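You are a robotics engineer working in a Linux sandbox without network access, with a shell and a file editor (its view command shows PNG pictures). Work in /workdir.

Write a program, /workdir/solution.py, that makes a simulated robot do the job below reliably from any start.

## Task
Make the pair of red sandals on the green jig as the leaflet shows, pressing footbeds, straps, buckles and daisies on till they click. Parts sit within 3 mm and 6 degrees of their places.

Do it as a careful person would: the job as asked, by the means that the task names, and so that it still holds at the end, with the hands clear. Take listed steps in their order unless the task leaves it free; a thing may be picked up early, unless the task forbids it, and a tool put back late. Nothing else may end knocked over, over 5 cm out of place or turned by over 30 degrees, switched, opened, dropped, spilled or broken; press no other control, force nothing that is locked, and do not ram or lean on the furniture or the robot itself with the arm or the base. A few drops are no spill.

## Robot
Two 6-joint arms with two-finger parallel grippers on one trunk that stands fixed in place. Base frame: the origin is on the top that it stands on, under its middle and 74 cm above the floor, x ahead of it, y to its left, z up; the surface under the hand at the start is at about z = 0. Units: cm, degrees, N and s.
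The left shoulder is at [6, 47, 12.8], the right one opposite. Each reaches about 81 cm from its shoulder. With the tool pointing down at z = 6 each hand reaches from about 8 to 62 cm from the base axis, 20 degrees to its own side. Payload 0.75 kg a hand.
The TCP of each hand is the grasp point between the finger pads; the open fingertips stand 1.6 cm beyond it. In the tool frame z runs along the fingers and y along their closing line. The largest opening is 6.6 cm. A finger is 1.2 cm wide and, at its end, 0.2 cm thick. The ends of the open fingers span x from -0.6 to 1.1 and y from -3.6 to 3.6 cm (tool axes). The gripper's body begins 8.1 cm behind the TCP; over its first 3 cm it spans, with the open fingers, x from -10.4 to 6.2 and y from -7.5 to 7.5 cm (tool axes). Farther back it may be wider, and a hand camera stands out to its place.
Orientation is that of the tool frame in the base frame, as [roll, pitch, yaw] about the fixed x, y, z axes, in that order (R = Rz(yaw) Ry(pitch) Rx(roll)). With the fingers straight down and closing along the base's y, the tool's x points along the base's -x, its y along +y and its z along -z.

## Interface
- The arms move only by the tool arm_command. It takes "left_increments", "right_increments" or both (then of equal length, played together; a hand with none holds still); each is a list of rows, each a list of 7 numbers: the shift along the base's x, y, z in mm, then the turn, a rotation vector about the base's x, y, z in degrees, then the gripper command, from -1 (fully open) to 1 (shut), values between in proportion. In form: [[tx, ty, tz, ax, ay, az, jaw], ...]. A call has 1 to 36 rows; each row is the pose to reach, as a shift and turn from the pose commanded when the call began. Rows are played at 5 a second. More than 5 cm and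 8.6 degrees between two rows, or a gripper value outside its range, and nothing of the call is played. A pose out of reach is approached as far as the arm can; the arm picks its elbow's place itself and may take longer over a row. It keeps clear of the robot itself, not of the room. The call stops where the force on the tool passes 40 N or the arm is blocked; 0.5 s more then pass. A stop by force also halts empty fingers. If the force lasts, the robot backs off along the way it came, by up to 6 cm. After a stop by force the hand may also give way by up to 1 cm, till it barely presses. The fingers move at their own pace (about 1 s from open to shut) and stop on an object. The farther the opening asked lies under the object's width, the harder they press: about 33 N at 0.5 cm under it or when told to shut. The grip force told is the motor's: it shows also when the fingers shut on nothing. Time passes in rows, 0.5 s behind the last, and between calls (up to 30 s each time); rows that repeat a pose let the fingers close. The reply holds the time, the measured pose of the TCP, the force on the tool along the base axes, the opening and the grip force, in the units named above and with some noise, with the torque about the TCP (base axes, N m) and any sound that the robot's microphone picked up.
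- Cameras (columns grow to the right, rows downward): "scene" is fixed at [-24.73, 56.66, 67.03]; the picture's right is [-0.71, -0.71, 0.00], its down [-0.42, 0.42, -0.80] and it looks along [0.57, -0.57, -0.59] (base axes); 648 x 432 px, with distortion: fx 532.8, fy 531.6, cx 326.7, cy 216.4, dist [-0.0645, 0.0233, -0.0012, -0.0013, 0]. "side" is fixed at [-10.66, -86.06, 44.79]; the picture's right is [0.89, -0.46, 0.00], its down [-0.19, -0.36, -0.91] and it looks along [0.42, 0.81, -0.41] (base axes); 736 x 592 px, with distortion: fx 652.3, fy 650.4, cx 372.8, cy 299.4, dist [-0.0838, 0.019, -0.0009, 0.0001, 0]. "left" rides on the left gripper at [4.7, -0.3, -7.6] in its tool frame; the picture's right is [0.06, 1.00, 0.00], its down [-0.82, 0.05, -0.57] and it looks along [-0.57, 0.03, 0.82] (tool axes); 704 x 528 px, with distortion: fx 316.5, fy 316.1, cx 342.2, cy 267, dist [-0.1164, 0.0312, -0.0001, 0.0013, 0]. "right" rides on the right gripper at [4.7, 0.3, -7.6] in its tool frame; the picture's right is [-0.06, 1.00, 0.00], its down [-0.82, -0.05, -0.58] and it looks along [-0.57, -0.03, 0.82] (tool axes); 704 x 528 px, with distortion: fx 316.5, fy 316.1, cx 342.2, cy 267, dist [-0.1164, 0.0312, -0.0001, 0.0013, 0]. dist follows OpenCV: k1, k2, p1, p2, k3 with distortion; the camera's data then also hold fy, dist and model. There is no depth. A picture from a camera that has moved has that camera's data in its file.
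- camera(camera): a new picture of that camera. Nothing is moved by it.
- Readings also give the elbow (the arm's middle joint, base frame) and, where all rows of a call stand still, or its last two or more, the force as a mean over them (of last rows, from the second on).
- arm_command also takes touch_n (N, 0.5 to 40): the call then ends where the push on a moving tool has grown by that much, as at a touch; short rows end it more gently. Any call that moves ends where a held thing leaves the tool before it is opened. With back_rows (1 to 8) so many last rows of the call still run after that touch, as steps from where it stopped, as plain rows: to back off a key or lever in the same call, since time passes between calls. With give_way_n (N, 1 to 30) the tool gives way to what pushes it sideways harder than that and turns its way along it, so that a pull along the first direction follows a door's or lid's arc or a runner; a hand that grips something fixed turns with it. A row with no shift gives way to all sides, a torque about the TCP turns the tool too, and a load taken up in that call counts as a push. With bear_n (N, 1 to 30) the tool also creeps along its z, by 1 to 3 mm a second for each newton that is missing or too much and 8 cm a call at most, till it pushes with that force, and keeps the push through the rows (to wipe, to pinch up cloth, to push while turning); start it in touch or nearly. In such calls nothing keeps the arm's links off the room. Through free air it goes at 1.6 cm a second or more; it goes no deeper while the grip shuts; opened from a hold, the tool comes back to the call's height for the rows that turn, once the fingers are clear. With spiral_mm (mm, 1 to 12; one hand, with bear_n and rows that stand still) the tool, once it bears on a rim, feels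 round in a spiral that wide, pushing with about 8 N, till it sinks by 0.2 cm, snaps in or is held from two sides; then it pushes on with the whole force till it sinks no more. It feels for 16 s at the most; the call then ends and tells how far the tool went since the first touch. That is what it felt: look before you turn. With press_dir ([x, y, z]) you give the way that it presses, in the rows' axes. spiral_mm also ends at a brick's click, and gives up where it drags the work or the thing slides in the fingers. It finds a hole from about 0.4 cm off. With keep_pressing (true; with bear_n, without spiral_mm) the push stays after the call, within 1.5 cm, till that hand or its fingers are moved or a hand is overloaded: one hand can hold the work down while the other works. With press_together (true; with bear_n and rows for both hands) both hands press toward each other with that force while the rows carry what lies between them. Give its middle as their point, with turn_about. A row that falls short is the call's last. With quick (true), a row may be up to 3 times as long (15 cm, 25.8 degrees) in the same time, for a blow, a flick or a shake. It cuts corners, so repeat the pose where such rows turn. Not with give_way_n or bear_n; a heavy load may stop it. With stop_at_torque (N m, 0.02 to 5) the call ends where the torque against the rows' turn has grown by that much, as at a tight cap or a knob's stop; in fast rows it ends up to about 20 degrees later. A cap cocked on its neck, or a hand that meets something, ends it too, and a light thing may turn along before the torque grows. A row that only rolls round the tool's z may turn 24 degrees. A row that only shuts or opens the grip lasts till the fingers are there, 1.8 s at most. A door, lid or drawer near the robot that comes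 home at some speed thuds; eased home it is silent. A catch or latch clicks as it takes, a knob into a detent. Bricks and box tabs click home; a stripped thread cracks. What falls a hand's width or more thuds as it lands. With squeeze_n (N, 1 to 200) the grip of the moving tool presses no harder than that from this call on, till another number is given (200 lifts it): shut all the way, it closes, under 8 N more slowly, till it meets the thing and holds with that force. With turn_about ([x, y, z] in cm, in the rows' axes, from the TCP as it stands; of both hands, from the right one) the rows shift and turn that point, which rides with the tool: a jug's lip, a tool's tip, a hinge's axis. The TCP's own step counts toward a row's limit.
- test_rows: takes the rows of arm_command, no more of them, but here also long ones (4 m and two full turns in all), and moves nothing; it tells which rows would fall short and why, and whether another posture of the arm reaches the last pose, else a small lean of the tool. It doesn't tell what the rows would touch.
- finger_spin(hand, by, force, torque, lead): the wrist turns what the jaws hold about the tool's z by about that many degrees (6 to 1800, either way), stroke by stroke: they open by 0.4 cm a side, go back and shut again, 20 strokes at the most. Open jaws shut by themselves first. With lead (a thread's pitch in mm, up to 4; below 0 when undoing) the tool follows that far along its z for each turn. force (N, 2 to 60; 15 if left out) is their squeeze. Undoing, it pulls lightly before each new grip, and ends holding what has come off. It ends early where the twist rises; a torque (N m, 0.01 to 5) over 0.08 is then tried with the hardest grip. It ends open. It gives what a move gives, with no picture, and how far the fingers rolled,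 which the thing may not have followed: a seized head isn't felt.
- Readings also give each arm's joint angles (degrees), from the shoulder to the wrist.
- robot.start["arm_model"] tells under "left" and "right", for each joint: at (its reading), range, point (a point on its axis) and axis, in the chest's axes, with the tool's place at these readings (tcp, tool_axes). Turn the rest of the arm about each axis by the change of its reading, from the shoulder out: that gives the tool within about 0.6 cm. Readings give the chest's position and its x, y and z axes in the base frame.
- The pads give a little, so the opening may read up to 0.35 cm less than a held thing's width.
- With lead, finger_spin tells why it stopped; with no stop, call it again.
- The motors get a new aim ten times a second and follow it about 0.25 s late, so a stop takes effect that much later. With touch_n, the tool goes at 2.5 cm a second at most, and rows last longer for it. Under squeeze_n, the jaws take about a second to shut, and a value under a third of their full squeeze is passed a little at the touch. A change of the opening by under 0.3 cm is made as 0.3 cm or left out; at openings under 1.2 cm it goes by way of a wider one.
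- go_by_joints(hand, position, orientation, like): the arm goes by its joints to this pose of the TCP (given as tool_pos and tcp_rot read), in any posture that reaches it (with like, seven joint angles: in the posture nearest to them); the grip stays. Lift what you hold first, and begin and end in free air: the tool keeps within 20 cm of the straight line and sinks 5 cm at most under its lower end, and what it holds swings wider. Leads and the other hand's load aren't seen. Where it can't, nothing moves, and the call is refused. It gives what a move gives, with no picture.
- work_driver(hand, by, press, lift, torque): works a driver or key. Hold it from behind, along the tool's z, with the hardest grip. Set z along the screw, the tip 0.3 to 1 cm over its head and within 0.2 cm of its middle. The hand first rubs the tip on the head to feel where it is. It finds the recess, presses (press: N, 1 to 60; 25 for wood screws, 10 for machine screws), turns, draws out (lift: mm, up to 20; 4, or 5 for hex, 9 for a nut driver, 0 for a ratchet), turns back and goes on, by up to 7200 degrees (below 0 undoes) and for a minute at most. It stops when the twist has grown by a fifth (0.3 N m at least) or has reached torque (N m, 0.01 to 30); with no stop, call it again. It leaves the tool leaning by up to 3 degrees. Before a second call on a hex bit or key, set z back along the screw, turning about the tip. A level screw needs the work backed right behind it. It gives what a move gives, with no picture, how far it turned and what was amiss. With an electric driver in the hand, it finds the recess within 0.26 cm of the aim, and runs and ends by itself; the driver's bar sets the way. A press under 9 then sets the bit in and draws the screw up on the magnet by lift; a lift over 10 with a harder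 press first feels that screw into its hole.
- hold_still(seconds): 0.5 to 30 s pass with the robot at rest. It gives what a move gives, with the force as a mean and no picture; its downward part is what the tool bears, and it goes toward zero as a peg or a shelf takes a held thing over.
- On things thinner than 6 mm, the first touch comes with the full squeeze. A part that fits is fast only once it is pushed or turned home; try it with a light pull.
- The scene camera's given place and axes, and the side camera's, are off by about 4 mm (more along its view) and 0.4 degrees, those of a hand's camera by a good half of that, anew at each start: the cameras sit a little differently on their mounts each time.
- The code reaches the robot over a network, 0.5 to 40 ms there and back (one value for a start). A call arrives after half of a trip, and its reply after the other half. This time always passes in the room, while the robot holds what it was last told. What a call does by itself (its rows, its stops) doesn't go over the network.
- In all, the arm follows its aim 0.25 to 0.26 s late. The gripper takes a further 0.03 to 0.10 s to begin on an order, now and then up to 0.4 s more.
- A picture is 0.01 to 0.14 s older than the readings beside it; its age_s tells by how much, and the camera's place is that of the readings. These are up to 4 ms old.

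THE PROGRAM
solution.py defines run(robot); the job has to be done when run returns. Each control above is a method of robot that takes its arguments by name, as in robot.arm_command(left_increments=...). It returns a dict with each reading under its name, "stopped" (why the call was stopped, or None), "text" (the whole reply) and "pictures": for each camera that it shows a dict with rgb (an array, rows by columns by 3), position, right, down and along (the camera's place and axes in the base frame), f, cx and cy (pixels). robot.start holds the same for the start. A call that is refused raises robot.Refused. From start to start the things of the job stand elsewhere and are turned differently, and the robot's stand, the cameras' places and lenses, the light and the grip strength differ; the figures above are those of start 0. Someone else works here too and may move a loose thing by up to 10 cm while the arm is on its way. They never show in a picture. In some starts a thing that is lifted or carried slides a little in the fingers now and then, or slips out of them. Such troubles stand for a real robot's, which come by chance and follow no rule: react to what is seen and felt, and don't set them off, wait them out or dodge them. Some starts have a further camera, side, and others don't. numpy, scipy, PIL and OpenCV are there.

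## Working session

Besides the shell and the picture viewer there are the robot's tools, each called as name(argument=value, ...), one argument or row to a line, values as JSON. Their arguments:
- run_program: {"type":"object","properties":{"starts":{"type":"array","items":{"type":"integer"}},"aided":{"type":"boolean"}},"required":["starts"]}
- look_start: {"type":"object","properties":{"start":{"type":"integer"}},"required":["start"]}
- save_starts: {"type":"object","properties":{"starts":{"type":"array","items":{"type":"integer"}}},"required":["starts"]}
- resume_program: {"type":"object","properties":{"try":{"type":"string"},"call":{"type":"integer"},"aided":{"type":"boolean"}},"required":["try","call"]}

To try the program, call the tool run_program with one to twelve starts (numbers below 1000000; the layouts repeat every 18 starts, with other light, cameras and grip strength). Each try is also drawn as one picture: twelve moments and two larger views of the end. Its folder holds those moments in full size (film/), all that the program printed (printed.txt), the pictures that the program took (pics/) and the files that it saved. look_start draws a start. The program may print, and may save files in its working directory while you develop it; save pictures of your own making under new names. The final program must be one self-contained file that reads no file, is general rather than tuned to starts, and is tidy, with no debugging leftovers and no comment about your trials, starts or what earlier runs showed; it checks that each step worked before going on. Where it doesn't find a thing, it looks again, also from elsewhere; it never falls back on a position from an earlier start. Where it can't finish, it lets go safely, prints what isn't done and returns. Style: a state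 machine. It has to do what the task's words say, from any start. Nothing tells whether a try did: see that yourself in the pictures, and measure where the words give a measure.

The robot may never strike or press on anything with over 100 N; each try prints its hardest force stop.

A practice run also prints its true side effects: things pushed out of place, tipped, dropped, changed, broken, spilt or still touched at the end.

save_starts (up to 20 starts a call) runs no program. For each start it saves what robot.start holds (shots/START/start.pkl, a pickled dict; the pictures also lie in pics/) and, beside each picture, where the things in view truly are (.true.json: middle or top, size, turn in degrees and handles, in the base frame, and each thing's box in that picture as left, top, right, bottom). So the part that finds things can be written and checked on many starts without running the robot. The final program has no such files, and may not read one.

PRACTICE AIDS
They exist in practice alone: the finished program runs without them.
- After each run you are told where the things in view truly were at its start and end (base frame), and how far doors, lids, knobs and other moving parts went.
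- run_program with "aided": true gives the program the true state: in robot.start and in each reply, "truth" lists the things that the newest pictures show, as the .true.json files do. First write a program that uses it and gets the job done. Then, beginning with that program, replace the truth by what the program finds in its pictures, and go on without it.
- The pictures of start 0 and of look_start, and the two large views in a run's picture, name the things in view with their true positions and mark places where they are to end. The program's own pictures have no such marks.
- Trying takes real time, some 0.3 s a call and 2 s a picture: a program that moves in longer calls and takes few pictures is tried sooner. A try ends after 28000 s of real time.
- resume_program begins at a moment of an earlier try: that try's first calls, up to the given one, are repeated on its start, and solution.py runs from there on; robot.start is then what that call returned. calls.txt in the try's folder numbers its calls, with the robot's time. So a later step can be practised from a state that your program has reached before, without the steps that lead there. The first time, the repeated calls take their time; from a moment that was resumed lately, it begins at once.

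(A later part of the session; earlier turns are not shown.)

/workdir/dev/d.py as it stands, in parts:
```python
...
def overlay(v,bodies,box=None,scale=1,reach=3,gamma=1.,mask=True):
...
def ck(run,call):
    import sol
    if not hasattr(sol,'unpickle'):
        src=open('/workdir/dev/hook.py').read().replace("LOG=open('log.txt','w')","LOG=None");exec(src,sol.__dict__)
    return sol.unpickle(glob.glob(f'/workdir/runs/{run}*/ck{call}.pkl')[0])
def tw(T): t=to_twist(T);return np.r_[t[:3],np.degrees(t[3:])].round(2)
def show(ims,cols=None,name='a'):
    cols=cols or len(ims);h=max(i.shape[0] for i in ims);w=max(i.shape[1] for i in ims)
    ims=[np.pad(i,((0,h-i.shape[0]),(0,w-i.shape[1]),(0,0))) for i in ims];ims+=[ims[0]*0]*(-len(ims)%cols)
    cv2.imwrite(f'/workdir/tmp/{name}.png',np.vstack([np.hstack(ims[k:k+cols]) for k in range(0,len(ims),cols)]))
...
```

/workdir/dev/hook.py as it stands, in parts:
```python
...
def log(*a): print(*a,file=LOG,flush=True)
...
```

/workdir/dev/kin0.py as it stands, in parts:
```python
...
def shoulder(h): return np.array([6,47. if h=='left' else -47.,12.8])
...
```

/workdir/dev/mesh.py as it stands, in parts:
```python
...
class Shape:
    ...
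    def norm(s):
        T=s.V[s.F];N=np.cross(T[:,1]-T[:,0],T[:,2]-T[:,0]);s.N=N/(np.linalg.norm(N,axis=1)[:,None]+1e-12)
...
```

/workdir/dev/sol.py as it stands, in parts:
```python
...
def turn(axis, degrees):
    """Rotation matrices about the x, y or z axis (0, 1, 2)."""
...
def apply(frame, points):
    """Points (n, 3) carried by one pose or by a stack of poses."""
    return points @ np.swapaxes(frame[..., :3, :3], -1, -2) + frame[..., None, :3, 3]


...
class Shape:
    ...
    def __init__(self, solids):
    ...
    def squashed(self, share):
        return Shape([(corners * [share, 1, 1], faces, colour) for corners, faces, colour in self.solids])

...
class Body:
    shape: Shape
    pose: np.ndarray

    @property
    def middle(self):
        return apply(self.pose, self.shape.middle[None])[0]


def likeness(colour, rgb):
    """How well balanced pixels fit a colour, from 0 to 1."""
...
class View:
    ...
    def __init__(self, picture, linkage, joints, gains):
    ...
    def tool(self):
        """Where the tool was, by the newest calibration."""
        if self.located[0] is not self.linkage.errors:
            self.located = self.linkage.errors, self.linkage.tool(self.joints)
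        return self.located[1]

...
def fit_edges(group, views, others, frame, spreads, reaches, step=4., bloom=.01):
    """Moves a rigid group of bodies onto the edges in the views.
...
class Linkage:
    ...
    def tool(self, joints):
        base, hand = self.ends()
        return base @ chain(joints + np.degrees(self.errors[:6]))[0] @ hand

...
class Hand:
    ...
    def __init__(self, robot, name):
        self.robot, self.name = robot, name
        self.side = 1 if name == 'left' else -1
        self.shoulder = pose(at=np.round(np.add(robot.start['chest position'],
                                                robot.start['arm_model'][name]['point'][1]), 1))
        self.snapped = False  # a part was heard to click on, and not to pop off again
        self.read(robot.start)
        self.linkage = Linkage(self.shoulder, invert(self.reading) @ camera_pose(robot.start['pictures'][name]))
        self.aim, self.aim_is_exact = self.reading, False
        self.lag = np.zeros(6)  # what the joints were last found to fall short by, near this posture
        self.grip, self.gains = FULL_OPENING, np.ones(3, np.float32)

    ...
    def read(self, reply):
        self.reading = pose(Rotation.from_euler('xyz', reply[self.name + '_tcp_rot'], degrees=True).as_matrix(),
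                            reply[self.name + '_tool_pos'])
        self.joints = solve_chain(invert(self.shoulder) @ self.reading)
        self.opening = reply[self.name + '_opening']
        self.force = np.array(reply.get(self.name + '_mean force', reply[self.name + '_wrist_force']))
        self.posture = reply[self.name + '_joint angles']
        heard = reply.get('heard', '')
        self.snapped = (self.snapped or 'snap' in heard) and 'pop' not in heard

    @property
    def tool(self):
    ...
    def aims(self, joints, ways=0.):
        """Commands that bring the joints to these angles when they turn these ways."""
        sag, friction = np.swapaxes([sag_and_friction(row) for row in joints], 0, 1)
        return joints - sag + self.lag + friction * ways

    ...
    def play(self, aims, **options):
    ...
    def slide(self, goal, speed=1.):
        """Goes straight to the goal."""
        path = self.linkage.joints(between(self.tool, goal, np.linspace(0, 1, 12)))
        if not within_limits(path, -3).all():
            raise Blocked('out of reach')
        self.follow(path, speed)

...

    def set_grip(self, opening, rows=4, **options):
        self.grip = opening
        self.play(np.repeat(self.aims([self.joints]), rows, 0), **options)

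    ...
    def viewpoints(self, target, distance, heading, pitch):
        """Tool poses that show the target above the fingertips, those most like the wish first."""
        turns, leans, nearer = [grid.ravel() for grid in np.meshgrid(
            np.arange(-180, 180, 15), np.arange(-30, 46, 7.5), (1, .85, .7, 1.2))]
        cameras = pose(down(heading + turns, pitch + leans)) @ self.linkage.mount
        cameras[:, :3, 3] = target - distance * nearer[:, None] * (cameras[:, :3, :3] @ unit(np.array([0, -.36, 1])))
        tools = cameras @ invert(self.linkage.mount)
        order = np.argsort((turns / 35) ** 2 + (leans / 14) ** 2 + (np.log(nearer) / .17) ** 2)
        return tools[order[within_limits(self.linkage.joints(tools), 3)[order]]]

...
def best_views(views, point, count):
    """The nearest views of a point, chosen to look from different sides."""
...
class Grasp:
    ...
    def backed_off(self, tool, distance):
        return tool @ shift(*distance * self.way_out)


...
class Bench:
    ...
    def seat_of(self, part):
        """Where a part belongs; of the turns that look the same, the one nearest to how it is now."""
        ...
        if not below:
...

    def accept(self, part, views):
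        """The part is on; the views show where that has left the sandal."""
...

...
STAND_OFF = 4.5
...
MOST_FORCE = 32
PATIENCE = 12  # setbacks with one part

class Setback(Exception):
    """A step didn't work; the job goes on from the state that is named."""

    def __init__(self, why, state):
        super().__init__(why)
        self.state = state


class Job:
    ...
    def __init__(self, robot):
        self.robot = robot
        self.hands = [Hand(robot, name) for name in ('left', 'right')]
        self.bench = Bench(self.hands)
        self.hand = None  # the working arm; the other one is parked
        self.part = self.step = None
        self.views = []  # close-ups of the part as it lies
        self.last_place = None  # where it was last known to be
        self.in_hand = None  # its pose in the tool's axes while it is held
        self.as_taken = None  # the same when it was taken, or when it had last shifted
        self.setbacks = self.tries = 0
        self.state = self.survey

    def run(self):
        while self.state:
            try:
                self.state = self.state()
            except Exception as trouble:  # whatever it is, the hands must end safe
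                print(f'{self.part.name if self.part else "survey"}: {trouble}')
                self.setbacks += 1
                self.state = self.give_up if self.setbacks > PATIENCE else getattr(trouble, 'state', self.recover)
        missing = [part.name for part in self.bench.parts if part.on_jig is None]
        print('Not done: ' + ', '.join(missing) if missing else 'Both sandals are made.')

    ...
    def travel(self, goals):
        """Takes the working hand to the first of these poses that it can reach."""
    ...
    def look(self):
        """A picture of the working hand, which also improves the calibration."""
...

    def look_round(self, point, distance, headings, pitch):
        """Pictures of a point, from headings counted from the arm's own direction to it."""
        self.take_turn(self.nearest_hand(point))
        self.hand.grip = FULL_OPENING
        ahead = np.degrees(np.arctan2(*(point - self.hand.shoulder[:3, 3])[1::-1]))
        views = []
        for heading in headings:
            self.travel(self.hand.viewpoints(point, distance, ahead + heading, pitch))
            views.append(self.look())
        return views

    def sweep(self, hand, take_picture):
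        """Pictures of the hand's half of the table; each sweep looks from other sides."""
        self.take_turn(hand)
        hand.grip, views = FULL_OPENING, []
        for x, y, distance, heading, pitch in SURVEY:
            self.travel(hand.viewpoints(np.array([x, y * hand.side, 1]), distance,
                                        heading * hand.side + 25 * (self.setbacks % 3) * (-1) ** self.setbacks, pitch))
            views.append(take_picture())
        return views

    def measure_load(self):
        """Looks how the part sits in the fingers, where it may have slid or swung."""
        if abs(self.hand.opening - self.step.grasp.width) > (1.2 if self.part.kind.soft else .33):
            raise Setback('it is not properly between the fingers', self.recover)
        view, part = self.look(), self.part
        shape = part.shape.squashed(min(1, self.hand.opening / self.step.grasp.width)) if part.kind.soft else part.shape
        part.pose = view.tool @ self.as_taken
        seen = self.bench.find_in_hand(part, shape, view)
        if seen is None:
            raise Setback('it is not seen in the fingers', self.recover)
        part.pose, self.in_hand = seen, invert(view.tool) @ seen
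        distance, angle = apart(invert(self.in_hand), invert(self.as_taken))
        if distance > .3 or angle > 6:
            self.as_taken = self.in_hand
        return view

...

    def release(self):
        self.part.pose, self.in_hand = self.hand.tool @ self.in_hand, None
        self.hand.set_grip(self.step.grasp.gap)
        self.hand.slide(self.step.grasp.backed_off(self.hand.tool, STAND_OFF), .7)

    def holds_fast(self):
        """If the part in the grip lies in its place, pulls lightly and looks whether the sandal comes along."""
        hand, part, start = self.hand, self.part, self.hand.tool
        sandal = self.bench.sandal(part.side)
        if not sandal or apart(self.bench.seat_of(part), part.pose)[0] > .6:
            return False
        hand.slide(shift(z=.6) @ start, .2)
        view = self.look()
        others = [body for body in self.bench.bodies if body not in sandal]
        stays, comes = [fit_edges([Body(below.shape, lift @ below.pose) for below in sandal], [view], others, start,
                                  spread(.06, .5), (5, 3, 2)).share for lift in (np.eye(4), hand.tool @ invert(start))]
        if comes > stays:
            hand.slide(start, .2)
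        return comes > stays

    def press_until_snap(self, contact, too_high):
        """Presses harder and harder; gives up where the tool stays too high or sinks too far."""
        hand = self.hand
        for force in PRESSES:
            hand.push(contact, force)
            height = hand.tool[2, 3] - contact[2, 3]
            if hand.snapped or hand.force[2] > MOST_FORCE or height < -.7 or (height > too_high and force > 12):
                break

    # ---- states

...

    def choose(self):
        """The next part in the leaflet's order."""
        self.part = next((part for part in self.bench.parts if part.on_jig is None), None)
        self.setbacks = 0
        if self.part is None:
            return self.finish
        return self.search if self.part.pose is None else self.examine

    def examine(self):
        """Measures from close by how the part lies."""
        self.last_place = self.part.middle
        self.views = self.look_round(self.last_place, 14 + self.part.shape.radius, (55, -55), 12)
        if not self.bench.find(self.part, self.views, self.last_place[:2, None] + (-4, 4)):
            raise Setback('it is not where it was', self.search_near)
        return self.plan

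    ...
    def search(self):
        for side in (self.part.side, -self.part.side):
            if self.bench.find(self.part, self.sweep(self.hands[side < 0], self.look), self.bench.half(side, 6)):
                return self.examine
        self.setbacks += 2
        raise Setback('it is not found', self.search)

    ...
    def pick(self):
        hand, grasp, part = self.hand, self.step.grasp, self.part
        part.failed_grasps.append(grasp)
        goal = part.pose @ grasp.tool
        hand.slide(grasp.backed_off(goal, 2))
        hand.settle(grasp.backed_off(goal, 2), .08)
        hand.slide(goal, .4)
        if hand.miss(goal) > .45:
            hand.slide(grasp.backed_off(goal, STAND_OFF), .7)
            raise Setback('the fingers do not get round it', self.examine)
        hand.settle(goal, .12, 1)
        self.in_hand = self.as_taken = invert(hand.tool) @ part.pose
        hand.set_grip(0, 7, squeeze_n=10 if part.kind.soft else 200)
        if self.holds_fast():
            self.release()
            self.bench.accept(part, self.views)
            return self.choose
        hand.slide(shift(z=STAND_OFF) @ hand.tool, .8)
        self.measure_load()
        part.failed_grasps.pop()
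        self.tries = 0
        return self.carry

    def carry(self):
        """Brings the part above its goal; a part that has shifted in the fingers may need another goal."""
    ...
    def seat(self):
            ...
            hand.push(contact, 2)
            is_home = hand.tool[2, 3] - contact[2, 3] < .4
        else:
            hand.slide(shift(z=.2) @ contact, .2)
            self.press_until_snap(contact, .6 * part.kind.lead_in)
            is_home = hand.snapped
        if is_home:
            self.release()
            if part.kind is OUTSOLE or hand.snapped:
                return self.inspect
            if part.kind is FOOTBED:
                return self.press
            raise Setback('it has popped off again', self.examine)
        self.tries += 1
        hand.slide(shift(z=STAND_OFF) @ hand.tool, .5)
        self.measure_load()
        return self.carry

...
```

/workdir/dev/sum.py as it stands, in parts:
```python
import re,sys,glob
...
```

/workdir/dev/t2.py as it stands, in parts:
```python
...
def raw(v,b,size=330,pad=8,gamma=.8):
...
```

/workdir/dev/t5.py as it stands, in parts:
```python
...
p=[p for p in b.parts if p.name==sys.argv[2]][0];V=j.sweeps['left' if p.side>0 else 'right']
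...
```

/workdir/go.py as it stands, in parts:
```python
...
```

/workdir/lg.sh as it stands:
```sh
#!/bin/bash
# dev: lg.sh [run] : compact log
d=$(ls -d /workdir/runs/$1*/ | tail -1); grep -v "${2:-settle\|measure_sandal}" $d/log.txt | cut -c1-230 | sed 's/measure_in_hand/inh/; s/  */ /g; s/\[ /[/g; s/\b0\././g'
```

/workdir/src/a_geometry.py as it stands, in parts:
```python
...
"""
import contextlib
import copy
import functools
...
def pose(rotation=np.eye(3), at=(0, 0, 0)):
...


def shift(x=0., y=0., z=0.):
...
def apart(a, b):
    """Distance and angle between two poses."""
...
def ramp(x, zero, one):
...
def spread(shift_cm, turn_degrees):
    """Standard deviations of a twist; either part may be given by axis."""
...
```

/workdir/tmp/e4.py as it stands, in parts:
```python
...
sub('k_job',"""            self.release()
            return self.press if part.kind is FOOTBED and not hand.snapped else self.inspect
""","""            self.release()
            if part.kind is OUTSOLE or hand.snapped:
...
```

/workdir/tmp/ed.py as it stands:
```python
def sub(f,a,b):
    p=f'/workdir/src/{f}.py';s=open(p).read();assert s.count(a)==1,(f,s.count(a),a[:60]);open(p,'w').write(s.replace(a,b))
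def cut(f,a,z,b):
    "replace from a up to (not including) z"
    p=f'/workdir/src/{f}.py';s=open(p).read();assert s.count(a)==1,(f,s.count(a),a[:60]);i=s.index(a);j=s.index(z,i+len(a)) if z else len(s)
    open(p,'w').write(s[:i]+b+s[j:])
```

```bash
cd /workdir/tmp && head -20 ../src/a_geometry.py && cat > e1.py <<'E'
from ed import *
# sounds
sub('f_hand',"""        self.snapped = False  # a part was heard to click on, and not to pop off again
""","""        self.snapped = False  # a part was heard to click on, and not to pop off again
        self.popped = False  # some part was heard to pop off
""")
sub('f_hand',"""        self.snapped = (self.snapped or 'snap' in heard) and 'pop' not in heard
""","""        self.snapped = (self.snapped or 'snap' in heard) and 'pop' not in heard
        self.popped |= 'pop' in heard
""")
sub('f_hand',"""        order = np.argsort((turns / 35) ** 2 + (leans / 14) ** 2 + (np.log(nearer) / .17) ** 2)
""","""        from_base = np.linalg.norm(np.array([cameras, tools])[..., :2, 3] - self.shoulder[:2, 3], axis=-1).min(0)
        order = np.argsort((turns / 35) ** 2 + (leans / 14) ** 2 + (np.log(nearer) / .17) ** 2
                           + 8 * ramp(from_base, 18, 10))
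""")
sub('f_hand',"""    def set_grip(self""","""    def relax(self):
        \"\"\"Stops pressing, and stays where it is.\"\"\"
        self.play(self.aims([self.joints] * 3))

    def set_grip(self""")
sub('k_job',"PATIENCE = 12  # setbacks with one part","PATIENCE = 16  # setbacks with one part")
sub('k_job',"        self.setbacks = self.tries = 0\n","        self.setbacks = collections.Counter()  # by part\n        self.tries = 0  # to press the part on as it is held\n")
sub('k_job',"""                self.setbacks += 1
                self.state = self.give_up if self.setbacks > PATIENCE else getattr(trouble, 'state', self.recover)
""","""                self.setbacks[self.part] += getattr(trouble, 'weight', 1)
                patient = self.setbacks[self.part] <= PATIENCE
                self.state = getattr(trouble, 'state', self.recover) if patient else self.give_up
""")
sub('k_job',"""    def __init__(self, why, state):
        super().__init__(why)
        self.state = state
""","""    def __init__(self, why, state, weight=1):
        super().__init__(why)
        self.state, self.weight = state, weight
""")
sub('k_job',"""    def look_round(self""","""    @property
    def new_angle(self):
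        \"\"\"After each setback things are looked at from other sides.\"\"\"
        return (0, 25, -25, 50, -50)[self.setbacks[self.part] % 5]

    def look_round(self""")
sub('k_job',"ahead + heading, pitch))","ahead + heading + self.new_angle, pitch))")
sub('k_job',"""            self.travel(hand.viewpoints(np.array([x, y * hand.side, 1]), distance,
                                        heading * hand.side + 25 * (self.setbacks % 3) * (-1) ** self.setbacks, pitch))
""","""            point = np.array([x, y * hand.side, 1])
            self.travel(hand.viewpoints(point, distance, heading * hand.side + self.new_angle, pitch))
""")
sub('k_job',"half of the table; each sweep looks from other sides.","half of the table.")
sub('k_job',"""        self.setbacks += 2
        raise Setback('it is not found', self.search)""","""        raise Setback('it is not found', self.search, 3)""")
cut('k_job',"    def release(self):","    def press_until_snap",'''    def release(self):
        """Lets go and backs off; on the sandal the fingers open just a little, as the next strap is close."""
        hand, grasp = self.hand, self.step.grasp
        self.part.pose, self.in_hand = hand.tool @ self.in_hand, None
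        on_sandal = apart(self.bench.seat_of(self.part), self.part.pose)[0] < 1 and not self.part.kind.soft
        hand.set_grip(min(grasp.gap, grasp.width + .7) if on_sandal else grasp.gap)
        hand.slide(grasp.backed_off(hand.tool, STAND_OFF), .7)

    def holds_fast(self):
        """If the part in the grip is in its place, presses it, pulls lightly and looks whether the sandal follows."""
        hand, part = self.hand, self.part
        sandal, seat = self.bench.sandal(part.side), self.bench.seat_of(part)
        if not sandal or apart(seat, part.pose)[0] > .6:
            return False
        if not part.kind.soft:
            hand.snapped = False
            self.press_until_snap(shift(z=seat[2, 3] - part.pose[2, 3]) @ hand.tool, .6 * part.kind.lead_in)
            if hand.snapped:
                return True
        start = hand.tool
        hand.slide(shift(z=.6) @ start, .2)
        view = self.look()
        others = [body for body in self.bench.bodies if body not in sandal]
        stays, comes = [fit_edges([Body(below.shape, lift @ below.pose) for below in sandal], [view], others, start,
                                  spread(.06, .5), (5, 3, 2)).share for lift in (np.eye(4), hand.tool @ invert(start))]
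        if comes > stays:
            hand.slide(start, .2)
        return comes > stays

''')
sub('k_job',"""(height > too_high and force > 12):
                break
""","""(height > too_high and force > 12):
                break
        hand.relax()
""")
cut('k_job',"    def choose(self):","    def examine",'''    def choose(self):
        """The next part in the leaflet's order; after a pop, all that was pressed onto that footbed is tried again."""
        if any(hand.popped for hand in self.hands):
            for hand in self.hands:
                hand.popped = False
            for part in self.bench.sandal(self.part.side)[2:]:
                part.on_jig = None
            raise Setback('something has popped off', self.choose, 3)
        self.part = next((part for part in self.bench.parts if part.on_jig is None), None)
        if self.part is None:
            return self.finish
        return self.search if self.part.pose is None else self.examine

''')
sub('k_job',"""        hand.set_grip(0, 7, squeeze_n=10 if part.kind.soft else 200)
        if self.holds_fast():
            self.release()
            self.bench.accept(part, self.views)
            return self.choose
""","""        hand.set_grip(grasp.width - .75 if part.kind.soft else 0, 7, squeeze_n=10 if part.kind.soft else 200)
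        if self.holds_fast():
            part.failed_grasps.pop()
            self.release()
            return self.inspect
""")
sub('k_job',"""            if part.kind is OUTSOLE or hand.snapped:
                return self.inspect
            if part.kind is FOOTBED:
                return self.press
            raise Setback('it has popped off again', self.examine)
""","""            return self.press if part.kind is FOOTBED and not hand.snapped else self.inspect
""")
sub('k_job',"(1.2 if self.part.kind.soft else .33)","(.9 if self.part.kind.soft else .33)")
sub('a_geometry',"import contextlib\n","import collections\nimport contextlib\n")
E
python e1.py; cd ..; python go.py
```

```text
"""Makes the pair of sandals on the jig, in the order of the leaflet.

The hand cameras are calibrated on the fingers, the jig and the boards; every
part is found by fitting its mesh to the edges in the pictures.  A state machine
then looks, plans, picks, carries, seats and checks one part after the other.
Units are cm, degrees and N; poses are 4 x 4 matrices.
"""
import contextlib
import copy
import functools
import itertools
from dataclasses import dataclass, replace

import cv2
import numpy as np
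from numpy.linalg import inv as invert
from scipy import ndimage
from scipy.interpolate import CubicSpline
from scipy.spatial.transform import Rotation

dry run ok: go_by_joints
```

run_program(
  starts=[210,211,212,213,214,215],
  aided=true,
)

```text
start 210: the program ran to its end; ended at 1546 s after 981 calls; force stops 0; side effects: none; picture: runs/027_start210/film.png
truly, at the start (base frame, cm): sandal jig middle [31.8, -6.2, 1.3], turned 173.0 degrees; left child outsole middle [40.2, 14.0, 2.3], turned -90.0 degrees; right child outsole middle [40.2, -24.0, 2.3], turned -90.0 degrees; left child footbed middle [40.2, 23.7, 2.4], turned -90.0 degrees; heel strap middle [26.7, 9.5, 2.9], turned -109.0 degrees; left instep strap middle [26.5, 22.5, 3.4], turned -90.0 degrees; buckle middle [22.5, 34.9, 1.2], turned 104.0 degrees; left toe strap middle [28.0, 31.9, 1.6], turned -33.0 degrees; daisy button middle [22.5, 25.8, 1.3], turned -47.0 degrees; right child footbed middle [40.2, -33.7, 2.4], turned -90.0 degrees; heel strap middle [26.2, -24.0, 3.1], turned -90.0 degrees; right instep strap middle [26.5, -32.5, 3.4], turned -90.0 degrees; buckle middle [41.0, -42.2, 1.2], turned -46.0 degrees; right toe strap middle [6.8, -32.2, 0.8], turned -124.0 degrees; daisy button middle [22.4, -45.7, 0.9], turned -65.0 degrees; right sandal board middle [36.0, -32.5, 0.8], turned -90.0 degrees
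truly, at the end (base frame, cm): sandal jig middle [31.8, -6.2, 1.3], turned 173.0 degrees; left child outsole middle [37.2, -7.0, 2.6], turned 173.0 degrees; right child outsole middle [26.4, -5.9, 2.6], turned 173.0 degrees; left child footbed middle [37.2, -7.0, 3.7], turned 173.0 degrees; heel strap middle [37.9, -1.0, 5.7], turned 173.0 degrees; left instep strap middle [37.3, -6.5, 6.1], turned 173.0 degrees; buckle middle [37.6, -6.6, 8.7], turned 172.0 degrees; left toe strap middle [36.7, -10.6, 5.6], turned 173.0 degrees; daisy button middle [37.0, -10.6, 7.7], turned -146.0 degrees; right child footbed middle [26.4, -5.9, 3.7], turned 173.0 degrees; heel strap middle [27.1, 0.2, 5.7], turned 173.0 degrees; right instep strap middle [26.3, -5.4, 6.1], turned 173.0 degrees; buckle middle [26.0, -5.3, 8.7], turned -6.0 degrees; right toe strap middle [26.0, -9.4, 5.5], turned 173.0 degrees; daisy button middle [25.7, -9.4, 7.7], turned -140.0 degrees; right sandal board middle [36.0, -32.5, 0.8], turned -90.0 degrees
left footbed: stopped in row 3 (left hand): the held thing left the tool; the commanded pose is now the measured one
left footbed: it is not where it was
left footbed: it is not seen in the fingers
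left footbed: it is not seen in the fingers
left footbed: it is not seen in the fingers
left footbed: it is not seen in the fingers
right toe strap: it has been moved
right toe strap: out of reach
Both sandals are made.

start 211: the program ran to its end; ended at 1234 s after 807 calls; force stops 0; side effects: none; picture: runs/027_start211/film.png
truly, at the start (base frame, cm): sandal jig middle [30.4, 5.0, 1.3], turned -90.0 degrees; left child outsole middle [35.2, 24.0, 2.3], turned -90.0 degrees; right child outsole middle [35.2, -16.2, 2.3], turned -91.0 degrees; left child footbed middle [35.2, 33.7, 2.4], turned -90.0 degrees; heel strap middle [20.8, 21.9, 3.1], turned 13.0 degrees; left instep strap middle [21.5, 32.5, 3.4], turned -90.0 degrees; buckle middle [25.0, 44.9, 1.2], turned -152.0 degrees; left toe strap middle [42.0, 40.0, 1.6], turned 178.0 degrees; daisy button middle [17.3, 42.9, 1.3], turned -165.0 degrees; right child footbed middle [35.1, -25.9, 2.4], turned -91.0 degrees; heel strap middle [20.9, -13.6, 3.1], turned 114.0 degrees; right instep strap middle [21.4, -24.5, 3.4], turned -91.0 degrees; buckle middle [40.0, -35.2, 1.2], turned -74.0 degrees; right toe strap middle [16.3, -26.7, 1.4], turned -97.0 degrees; daisy button middle [32.9, -34.4, 1.3], turned 51.0 degrees; left sandal board middle [31.0, 32.5, 0.8], turned -90.0 degrees
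truly, at the end (base frame, cm): sandal jig middle [30.4, 5.0, 1.3], turned -90.0 degrees; left child outsole middle [30.7, 10.5, 2.6], turned -90.0 degrees; right child outsole middle [30.7, -0.6, 2.6], turned -90.0 degrees; left child footbed middle [30.7, 10.5, 3.7], turned -90.0 degrees; heel strap middle [24.6, 10.6, 5.7], turned -90.0 degrees; left instep strap middle [30.2, 10.6, 6.1], turned -90.0 degrees; buckle middle [30.2, 10.9, 8.7], turned -92.0 degrees; left toe strap middle [34.3, 10.5, 5.6], turned -91.0 degrees; daisy button middle [34.3, 10.8, 7.7], turned -137.0 degrees; right child footbed middle [30.7, -0.6, 3.7], turned -90.0 degrees; heel strap middle [24.6, -0.6, 5.7], turned -90.0 degrees; right instep strap middle [30.2, -0.6, 6.1], turned -90.0 degrees; buckle middle [30.2, -0.9, 8.7], turned 91.0 degrees; right toe strap middle [34.3, -0.5, 5.5], turned -89.0 degrees; daisy button middle [34.3, -0.8, 7.7], turned -135.0 degrees; left sandal board middle [31.0, 32.5, 0.8], turned -90.0 degrees
Both sandals are made.

start 212: the program ran to its end; ended at 1226 s after 777 calls; force stops 0; side effects: none; picture: runs/027_start212/film.png
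truly, at the start (base frame, cm): sandal jig middle [33.8, -0.8, 1.3], turned 9.0 degrees; left child outsole middle [40.2, 19.0, 2.3], turned -90.0 degrees; right child outsole middle [40.2, -19.0, 2.3], turned -90.0 degrees; left child footbed middle [40.2, 28.7, 2.4], turned -90.0 degrees; heel strap middle [26.2, 19.0, 3.1], turned -90.0 degrees; left instep strap middle [26.4, 25.0, 1.9], turned -9.0 degrees; buckle middle [41.2, 38.7, 1.2], turned 123.0 degrees; left toe strap middle [26.5, 36.3, 2.9], turned -90.0 degrees; daisy button middle [37.2, 36.1, 1.3], turned 160.0 degrees; right child footbed middle [40.2, -28.7, 2.4], turned -90.0 degrees; heel strap middle [26.2, -19.0, 3.1], turned -90.0 degrees; right instep strap middle [26.5, -27.5, 3.4], turned -90.0 degrees; buckle middle [44.7, -34.5, 1.2], turned 167.0 degrees; right toe strap middle [16.8, -34.3, 0.8], turned 82.0 degrees; daisy button middle [53.6, -37.2, 0.5], turned 168.0 degrees; left sandal board middle [36.0, 27.5, 0.8], turned -90.0 degrees
truly, at the end (base frame, cm): sandal jig middle [33.8, -0.8, 1.3], turned 9.0 degrees; left child outsole middle [28.2, -1.2, 2.6], turned 8.0 degrees; right child outsole middle [39.1, 0.2, 2.6], turned 9.0 degrees; left child footbed middle [28.2, -1.2, 3.7], turned 8.0 degrees; heel strap middle [29.1, -7.3, 5.7], turned 8.0 degrees; left instep strap middle [28.2, -1.7, 6.1], turned 8.0 degrees; buckle middle [27.9, -1.8, 8.7], turned 8.0 degrees; left toe strap middle [27.8, 2.3, 5.6], turned 8.0 degrees; daisy button middle [27.5, 2.3, 7.7], turned -38.0 degrees; right child footbed middle [39.1, 0.2, 3.7], turned 9.0 degrees; heel strap middle [40.1, -5.9, 5.7], turned 9.0 degrees; right instep strap middle [39.3, -0.3, 6.1], turned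 9.0 degrees; buckle middle [39.6, -0.3, 8.7], turned 8.0 degrees; right toe strap middle [38.5, 3.7, 5.5], turned 9.0 degrees; daisy button middle [38.8, 3.8, 7.7], turned -172.0 degrees; right sandal board middle [36.0, -27.5, 0.8], turned -90.0 degrees
Both sandals are made.

start 213: the program ran to its end; ended at 1701 s after 1188 calls; force stops 0; side effects: none; picture: runs/027_start213/film.png
truly, at the start (base frame, cm): sandal jig middle [30.4, 5.0, 1.3], turned -90.0 degrees; left child outsole middle [35.2, 24.0, 2.3], turned -90.0 degrees; right child outsole middle [35.2, -14.0, 2.3], turned -90.0 degrees; left child footbed middle [35.2, 33.7, 2.4], turned -90.0 degrees; heel strap middle [22.3, 23.9, 3.1], turned 179.0 degrees; left instep strap middle [21.5, 32.5, 3.4], turned -90.0 degrees; buckle middle [42.1, 41.5, 1.2], turned 34.0 degrees; left toe strap middle [29.2, 45.2, 1.5], turned 54.0 degrees; daisy button middle [37.9, 46.2, 1.0], turned -175.0 degrees; right child footbed middle [35.2, -23.7, 2.4], turned -90.0 degrees; heel strap middle [21.2, -14.0, 3.1], turned -90.0 degrees; right instep strap middle [21.5, -22.5, 3.4], turned -90.0 degrees; buckle middle [32.8, -35.9, 0.9], turned 89.0 degrees; right toe strap middle [11.4, -29.6, 0.8], turned 57.0 degrees; daisy button middle [43.6, -29.8, 1.3], turned 1.0 degrees; right sandal board middle [31.0, -22.5, 0.8], turned -90.0 degrees
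truly, at the end (base frame, cm): sandal jig middle [30.4, 5.0, 1.3], turned -90.0 degrees; left child outsole middle [30.6, 10.5, 2.6], turned -89.0 degrees; right child outsole middle [30.6, -0.5, 2.6], turned -90.0 degrees; left child footbed middle [30.6, 10.5, 3.7], turned -89.0 degrees; heel strap middle [24.5, 10.5, 5.7], turned -89.0 degrees; left instep strap middle [30.1, 10.6, 6.1], turned -89.0 degrees; buckle middle [30.1, 10.9, 8.7], turned 89.0 degrees; left toe strap middle [34.2, 10.5, 5.6], turned -89.0 degrees; daisy button middle [37.9, 46.2, 1.0], turned -175.0 degrees; right child footbed middle [30.6, -0.5, 3.7], turned -90.0 degrees; heel strap middle [24.5, -0.6, 5.7], turned -90.0 degrees; right instep strap middle [30.1, -0.6, 6.1], turned -90.0 degrees; buckle middle [30.1, -0.9, 8.7], turned -89.0 degrees; right toe strap middle [34.2, -0.5, 5.5], turned -89.0 degrees; left sandal board middle [31.0, 32.5, 0.8], turned -90.0 degrees; right sandal board middle [31.0, -22.5, 0.8], turned -90.0 degrees
right heel strap: it has been moved
left daisy: it is not found
left daisy: it is not found
left daisy: it is not found
left daisy: it is not found
left daisy: it is not found
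left daisy: it is not found
Not done: left daisy, right daisy

start 214: the program ran to its end; ended at 414 s after 282 calls; force stops 0; side effects: sd footbed r is still touched; picture: runs/027_start214/film.png
truly, at the start (base frame, cm): sandal jig middle [34.3, 1.4, 1.3], turned 85.0 degrees; left child outsole middle [40.2, 19.0, 2.3], turned -90.0 degrees; right child outsole middle [40.2, -19.0, 2.3], turned -90.0 degrees; left child footbed middle [40.2, 28.7, 2.4], turned -90.0 degrees; heel strap middle [24.8, 19.4, 3.1], turned -1.0 degrees; left instep strap middle [26.5, 27.5, 3.4], turned -90.0 degrees; buckle middle [38.2, 37.3, 1.2], turned -92.0 degrees; left toe strap middle [22.7, 34.3, 1.6], turned -86.0 degrees; daisy button middle [44.3, 38.7, 1.3], turned 114.0 degrees; right child footbed middle [40.2, -28.7, 2.4], turned -90.0 degrees; heel strap middle [25.4, -16.6, 2.9], turned -43.0 degrees; right instep strap middle [26.5, -27.5, 3.4], turned -90.0 degrees; buckle middle [47.0, -39.8, 1.2], turned 44.0 degrees; right toe strap middle [22.5, -38.3, 1.5], turned -165.0 degrees; daisy button middle [22.6, -24.2, 1.3], turned 35.0 degrees; right sandal board middle [36.0, -27.5, 0.8], turned -90.0 degrees
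truly, at the end (base frame, cm): sandal jig middle [34.3, 1.4, 1.3], turned 85.0 degrees; left child outsole middle [33.6, -4.1, 2.6], turned 85.0 degrees; right child outsole middle [34.5, 6.9, 2.5], turned 85.0 degrees; left child footbed middle [33.6, -4.1, 3.7], turned 85.0 degrees; heel strap middle [24.8, 19.4, 3.1], turned -1.0 degrees; left instep strap middle [26.5, 27.5, 3.4], turned -90.0 degrees; buckle middle [38.2, 37.3, 1.2], turned -92.0 degrees; left toe strap middle [22.7, 34.3, 1.6], turned -86.0 degrees; daisy button middle [44.3, 38.7, 1.3], turned 114.0 degrees; right child footbed middle [34.5, 6.9, 3.7], turned 85.0 degrees; heel strap middle [25.4, -16.6, 2.9], turned -43.0 degrees; right instep strap middle [26.5, -27.5, 3.4], turned -90.0 degrees; buckle middle [47.0, -39.8, 1.2], turned 44.0 degrees; right toe strap middle [22.5, -38.3, 1.5], turned -165.0 degrees; daisy button middle [22.6, -24.2, 1.3], turned 35.0 degrees; left sandal board middle [36.0, 27.5, 0.8], turned -90.0 degrees
right footbed: row 1 steps farther than a row can; nothing moved
right footbed: row 1 steps farther than a row can; nothing moved
right footbed: row 1 steps farther than a row can; nothing moved
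right footbed: row 1 steps farther than a row can; nothing moved
right footbed: row 1 steps farther than a row can; nothing moved
right footbed: row 1 steps farther than a row can; nothing moved
right footbed: row 1 steps farther than a row can; nothing moved
right footbed: row 1 steps farther than a row can; nothing moved
right footbed: row 1 steps farther than a row can; nothing moved
right footbed: row 1 steps farther than a row can; nothing moved
right footbed: row 1 steps farther than a row can; nothing moved
right footbed: row 1 steps farther than a row can; nothing moved
right footbed: row 1 steps farther than a row can; nothing moved
right footbed: row 1 steps farther than a row can; nothing moved
right footbed: row 1 steps farther than a row can; nothing moved
right footbed: row 1 steps farther than a row can; nothing moved
right footbed: row 1 steps farther than a row can; nothing moved
Not done: right footbed, left heel strap, right heel strap, left instep strap, right instep strap, left toe strap, right toe strap, left buckle, right buckle, left daisy, right daisy

start 215: the program ran to its end; ended at 1379 s after 883 calls; force stops 0; side effects: none; picture: runs/027_start215/film.png
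truly, at the start (base frame, cm): sandal jig middle [32.4, -0.1, 1.3], turned -164.0 degrees; left child outsole middle [40.0, 19.8, 2.3], turned -87.0 degrees; right child outsole middle [41.2, -19.5, 2.3], turned -89.0 degrees; left child footbed middle [39.5, 29.4, 2.4], turned -87.0 degrees; heel strap middle [25.2, 19.5, 3.1], turned 93.0 degrees; left instep strap middle [27.4, 25.4, 1.9], turned 11.0 degrees; buckle middle [40.6, 35.3, 1.2], turned -101.0 degrees; left toe strap middle [29.0, 37.7, 1.6], turned 6.0 degrees; daisy button middle [47.0, 39.7, 1.3], turned -58.0 degrees; right child footbed middle [40.2, -28.7, 2.4], turned -90.0 degrees; heel strap middle [26.2, -19.0, 3.1], turned -90.0 degrees; right instep strap middle [26.5, -27.5, 3.4], turned -90.0 degrees; buckle middle [21.5, -25.7, 1.0], turned 0.0 degrees; right toe strap middle [25.0, -36.1, 1.6], turned 38.0 degrees; daisy button middle [37.4, -34.3, 1.3], turned 14.0 degrees; left sandal board middle [35.3, 28.1, 0.8], turned -87.0 degrees
truly, at the end (base frame, cm): sandal jig middle [32.4, -0.1, 1.3], turned -164.0 degrees; left child outsole middle [37.7, 1.2, 2.6], turned -164.0 degrees; right child outsole middle [27.2, -1.9, 2.6], turned -164.0 degrees; left child footbed middle [37.7, 1.2, 3.7], turned -165.0 degrees; heel strap middle [36.1, 7.0, 5.7], turned -165.0 degrees; left instep strap middle [37.7, 1.7, 6.1], turned -165.0 degrees; buckle middle [38.0, 1.7, 8.7], turned -166.0 degrees; left toe strap middle [38.6, -2.3, 5.6], turned -165.0 degrees; daisy button middle [38.9, -2.2, 7.7], turned 103.0 degrees; right child footbed middle [27.2, -1.9, 3.7], turned -164.0 degrees; heel strap middle [25.5, 3.9, 5.7], turned -165.0 degrees; right instep strap middle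 [26.9, -1.5, 6.1], turned -164.0 degrees; buckle middle [26.7, -1.6, 8.7], turned -165.0 degrees; right toe strap middle [28.2, -5.4, 5.5], turned -165.0 degrees; daisy button middle [27.9, -5.5, 7.7], turned -163.0 degrees; left sandal board middle [35.4, 28.1, 0.8], turned -87.0 degrees
left buckle: no place for it as it is held
Both sandals are made.
```

```bash
cd /workdir; python dev/sum.py 027 | cut -c1-150; ./lg.sh 027_start214 | sed -n '/examine right footbed/,$p' | head -12;  ./lg.sh 027_start210 | sed -n '/examine left footbed/,/examine right footbed/p' | head -40; ./lg.sh 027_start210 | sed -n '/examine right toe/,/examine left buckle/p' | head -40
```

```text
== 027_start210 ['end 981 1545.9 cpu 212 MB 472 missing []']
   >> 179 stopped in row 3 (left hand): the held thing left the tool; the commanded pose is now the measured one
   !! [179] pick left footbed: Blocked stopped in row 3 (left hand): the held thing left the tool; the commanded pose is now the measured o
   !! [192] examine left footbed: Setback it is not where it was
   not in hand 0.26/0.33
   !! [262] carry left footbed: Setback it is not seen in the fingers
   not in hand 0.25/0.34
   !! [286] pick left footbed: Setback it is not seen in the fingers
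   not in hand 0.18/0.29
   !! [314] pick left footbed: Setback it is not seen in the fingers
   not in hand 0.28/0.32
   !! [348] carry left footbed: Setback it is not seen in the fingers
   !! [736] approach right toe strap: Setback it has been moved
   !! [743] examine right toe strap: Blocked out of reach
== 027_start211 ['end 807 1233.7 cpu 184 MB 386 missing []']
== 027_start212 ['end 777 1225.5 cpu 179 MB 393 missing []']
== 027_start213 ["end 1188 1701.5 cpu 270 MB 385 missing ['left daisy', 'right daisy']"]
   survey missing ['left daisy']
   !! [327] approach right heel strap: Setback it has been moved
   !! [804] search left daisy: Setback it is not found
== 027_start214 ["end 263 413.3 cpu 124 MB 385 missing ['right footbed', 'left heel strap', 'right heel strap', 'left instep strap', 'right instep str
   !! [262] press right footbed: Refused row 1 steps farther than a row can; nothing moved
   !! [262] recover right footbed: Refused row 1 steps farther than a row can; nothing moved
== 027_start215 ['end 883 1379.0 cpu 197 MB 386 missing []']
   !! [687] carry left buckle: Setback no place for it as it is held
   tries {'left buckle': 2}
[218] examine right footbed
 examine .93 f0.89 true [40.2, -28.7, 2.4] y-90.0 t0 me [40.52 -28.66 2.37] y-90 t0
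 choose_step right w5.46 tilt 30>30 True
 measure_load .82 [-.1 .01 .07 -.2 .21 -.31] o4.91
 measure_load .61/.61 [-.06 . -.01 -.89 .02 .1 ] o4.91
 measure_load .58/.65 [-.01 .02 -.02 .06 -.42 -.13] o5.42
 push [.02 -.04 .21] 2:9/.19
!! [262] press right footbed: Refused row 1 steps farther than a row can; nothing moved
!! [262] recover right footbed: Refused row 1 steps farther than a row can; nothing moved
!! [262] recover right footbed: Refused row 1 steps farther than a row can; nothing moved
!! [262] recover right footbed: Refused row 1 steps farther than a row can; nothing moved
!! [262] recover right footbed: Refused row 1 steps farther than a row can; nothing moved
[157] examine left footbed
 examine .92 f0.91 true [40.2, 23.7, 2.4] y-90.0 t0 me [39.9 23.6 2.38] y-90 t0
 choose_step left w5.46 tilt 22>23 True
 >> 179 stopped in row 3 (left hand): the held thing left the tool; the commanded pose is now the measured one 
!! [179] pick left footbed: Blocked stopped in row 3 (left hand): the held thing left the tool; the commanded pose is now the measured o
[186] examine left footbed
!! [192] examine left footbed: Setback it is not where it was
[241] examine left footbed
 examine .81 f0.94 true [40.2, 23.8, 2.4] y-90.0 t0 me [39.92 23.68 2.34] y-90 t0
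 choose_step left w5.46 tilt 22>23 True
 measure_load .60/.63 [.04 .06 -.02 1.49 2.75 -2.69] o4.88
 not in hand .26/.33
!! [262] carry left footbed: Setback it is not seen in the fingers
[268] examine left footbed
 examine .66 f0.90 true [11.5, 18.6, .9] y166.0 t0 me [11.2 18.46 .83] y166 t0
 choose_step left w5.46 tilt 23>23 True
 not in hand .25/.34
!! [286] pick left footbed: Setback it is not seen in the fingers
[292] examine left footbed
 examine .49 f0.85 true [11.5, 18.6, .9] y168.0 t0 me [11.15 18.39 1.02] y167 t0
 choose_step left w5.46 tilt 15>15 True
 not in hand .18/.29
!! [314] pick left footbed: Setback it is not seen in the fingers
[320] examine left footbed
 examine .63 f0.88 true [11.2, 18.0, .9] y168.0 t0 me [10.85 17.9 .83] y168 t0
 choose_step right w5.46 tilt 22>22 True
 measure_load .57/.57 [.09 -.03 -.11 -.28 .36 .37] o4.88
 not in hand .28/.32
!! [348] carry left footbed: Setback it is not seen in the fingers
[354] examine left footbed
 examine .66 f0.92 true [8.2, -15.1, .9] y128.0 t0 me [7.7 -15.27 .79] y128 t0
 choose_step right w5.46 tilt 7>7 True
 measure_load .66/.68 [.01 .03 -.1 1.37 .01 .1 ] o4.95
 measure_load .48/.51 [.02 .03 -.14 .88 .18 .01] o4.95
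 measure_load .65/.68 [-.01 .02 -.17 .81 .4 -.03] o5.47
 push [.04 .01 .18] 2:4/.16
 push [.1 -.01 .3 ] 4:6/.27 7:10/.26 10:12/.24 13:17/.23 16:19/.22 19:21/.13 [. -.07] SNAP
 inspect .69 [.06 .07 .08 -.19 1.15 .37] sandal [.06 .2 .11] true [37.2, -7.3, 3.7] y173.0 t0 me [36.75 -7.53 3.66] y173 t0
[411] examine right footbed
[721] examine right toe strap
 examine .75 f0.86 true [6.8, -32.2, .8] y-124.0 t90 me [6.21 -32.26 .78] y-123 t90
 choose_step right w6.4 tilt 45>45 [13. -19. .]
!! [736] approach right toe strap: Setback it has been moved
[736] examine right toe strap
!! [743] examine right toe strap: Blocked out of reach
[745] examine right toe strap
 examine .67 f0.85 true [12.1, -27.4, .8] y-129.0 t90 me [11.56 -27.55 .77] y-130 t90
 choose_step right w6.4 tilt 38>52 [29. -33. .8]
 measure_load .86 [-.04 -.02 .04 -.25 1.88 .05] o6.26
 measure_load .85 [-. -. .02 .18 -.3 .3 ] o6.26
[775] examine right toe strap
 examine .77 f0.95 true [29.5, -32.8, 2.9] y-160.0 t0 me [28.98 -33.02 3.04] y-160 t0
 choose_step right w1.6 tilt 0>0 True
 measure_load .81 [.01 .02 .09 -1.27 .71 -.05] o1.43
 measure_load .86 [-. .02 .07 -1.28 .94 -.13] o1.43
 measure_load .72 [.03 .01 .12 -1.66 .34 -.13] o1.43
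 push [-. -.02 .16] 4:8/-.05 7:14/-.07 10:17/-.09 13:21/-.17 [-.03 -.07] SNAP
 inspect .90 [.11 .05 .02 -.36 .24 .01] sandal [-.01 .04 .07] true [26.0, -9.3, 5.5] y173.0 t0 me [25.53 -9.58 5.63] y173 t0
[814] examine left buckle
```

```bash
cd /workdir/dev; python t5.py 027_start213 'left daisy' | sed 's/np.float64//g' | cut -c1-170 | head -50; cat > t6.py <<'E'
from t2 import *
ims=[]
for c in('fail262','fail286','fail314','fail348'):
    j=ck('027_start210',c);v=j.last_view;p=j.part
    B=Body(p.shape.squashed(j.hand.opening/5.46),v.tool@j.as_taken)
    ims.append(cv2.resize(overlay(v,[B]+[x for x in j.bench.bodies if x is not p],(130,0,630,500),1,3,.7),(500,500)))
j=ck('027_start213','survey');pt=np.array([38.1,46.4,1.]);P=Body(KINDS[-1].shape,shift(*pt))
V=best_views(j.sweeps['left'],pt,4)
show([raw(v,P,250,20) for v in V],2,'b');ims.append(cv2.imread('../tmp/b.png'))
show(ims,3)
E
python t6.py
```

```text
[('daisy button', [37.9, 46.2, 1.0], -175.0, 90), ('daisy button', [43.6, -29.8, 1.3], 1.0, 0)]
seeds []
seeds [[28.7, 23.9], [29.6, 23.3], [29.6, 24.5], [30.5, 23.9], [31.1, 23.0], [31.1, 24.8], [31.7, 23.9], [32.3, 22.7]]
 guess [28.7  23.94] [2.5 2.9] []
 guess [29.6  23.34] [2.5 3. ] []
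 guess [29.6  24.54] [2.5 3. ] []
 guess [30.5  23.94] [2.5 3. ] []
 guess [31.1  23.04] [2.5] []
 guess [31.1  24.84] [2.5] []
 guess [31.7  23.94] [2.5] []
 guess [32.3  22.74] [2.5] []
[('left outsole', array([34.95, 23.92,  2.27])), ('left footbed', array([34.96, 33.64,  2.45])), ('left heel strap', array([22.03, 23.9 ,  3.14])), ('left instep strap', 
```

View /workdir/tmp/a.png

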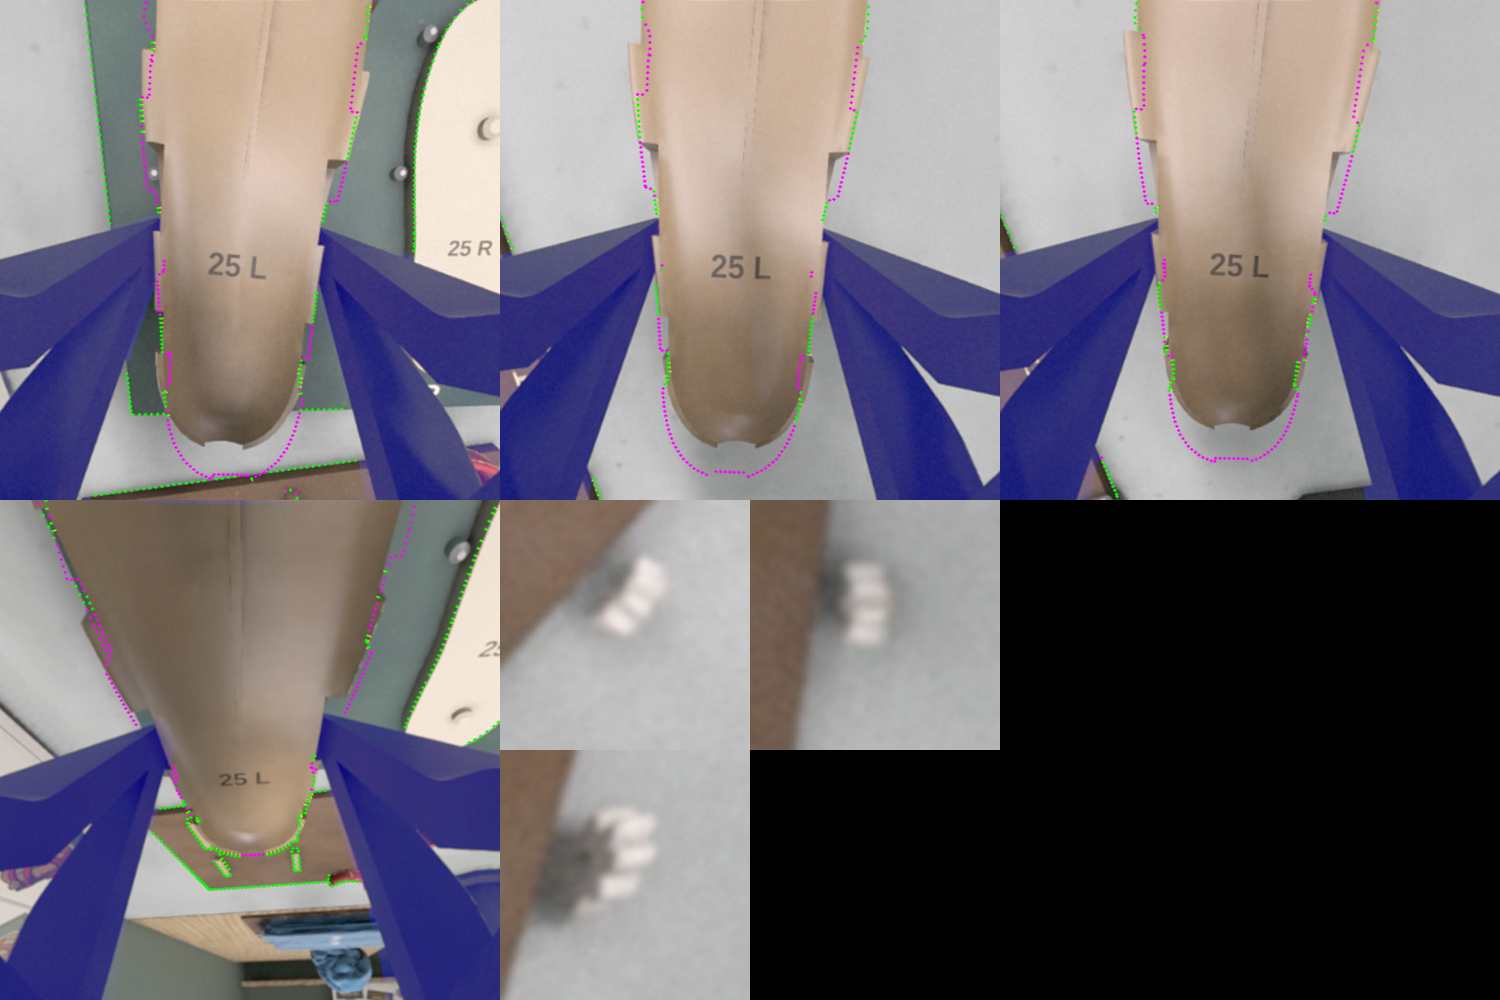

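```bash
cd /workdir/dev; cat > t6.py <<'E'
from t2 import *
ims=[]
for c in('fail262','fail286','fail314','fail348'):
    j=ck('027_start210',c);v=j.last_view;p=j.part;others=[x for x in j.bench.bodies if x is not p];res=[]
    for sq in(.9,.95,1):
      for dy in(-1,0,1,2):
        for dz in(0,1):
         for sw in(-15,0,15):
          B=Body(p.shape.squashed(sq),v.tool@j.as_taken@shift(0,dy,dz)@pose(turn(0,sw)))
          f=fit_edges([B],[v],others,B.pose,spread(.6,8),(20,14,9,5,3,2),4.,.3);res.append((f.share,sq,f.carry@B.pose))
    s,sq,P=max(res,key=lambda r:r[0]);print(c,round(s,2),sq,j.hand.opening,tw(invert(v.tool@j.as_taken)@P),tw(j.as_taken@j.step.grasp.tool),'tips in part',apply(invert(P)@v.tool,np.array([[.33,0,1.6]])),[round(max(r[0] for r in res if r[1]==q),2) for q in(.9,.95,1)])
    ims.append(cv2.resize(overlay(v,[Body(p.shape.squashed(sq),P)]+others,(130,0,630,500),1,3,.7,False),(500,500)))
show(ims,2)
E
python t6.py
```

```text
fail262 0.66 0.95 4.78 [ 0.14  1.03 -0.38 -2.54 -5.09 -1.75] [ 0.04  0.   -0.05 -0.03 -0.13 -0.05] tips in part [[-0.12 -1.64  0.81]] [np.float64(0.58), np.float64(0.66), np.float64(0.52)]
fail286 0.68 0.95 4.83 [ 0.06  1.01 -0.14 -0.33 -0.65  1.05] [ 0.08 -0.03 -0.01  0.15  0.16  0.11] tips in part [[-0.15 -1.62  0.63]] [np.float64(0.66), np.float64(0.68), np.float64(0.53)]
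fail314 0.67 0.9 4.78 [ 0.03  1.48  0.18  2.09 -1.77 -0.94] [-0.16 -0.01 -0.01  0.08 -0.17 -0.35] tips in part [[-0.08 -1.85  0.4 ]] [np.float64(0.67), np.float64(0.63), np.float64(0.53)]
fail348 0.52 0.9 4.78 [-0.03  0.93 -0.07 -2.27  0.49  0.44] [ 0.03  0.01 -0.04 -0.02  0.12  0.02] tips in part [[-0.1  -1.6   0.51]] [np.float64(0.52), np.float64(0.43), np.float64(0.42)]
```

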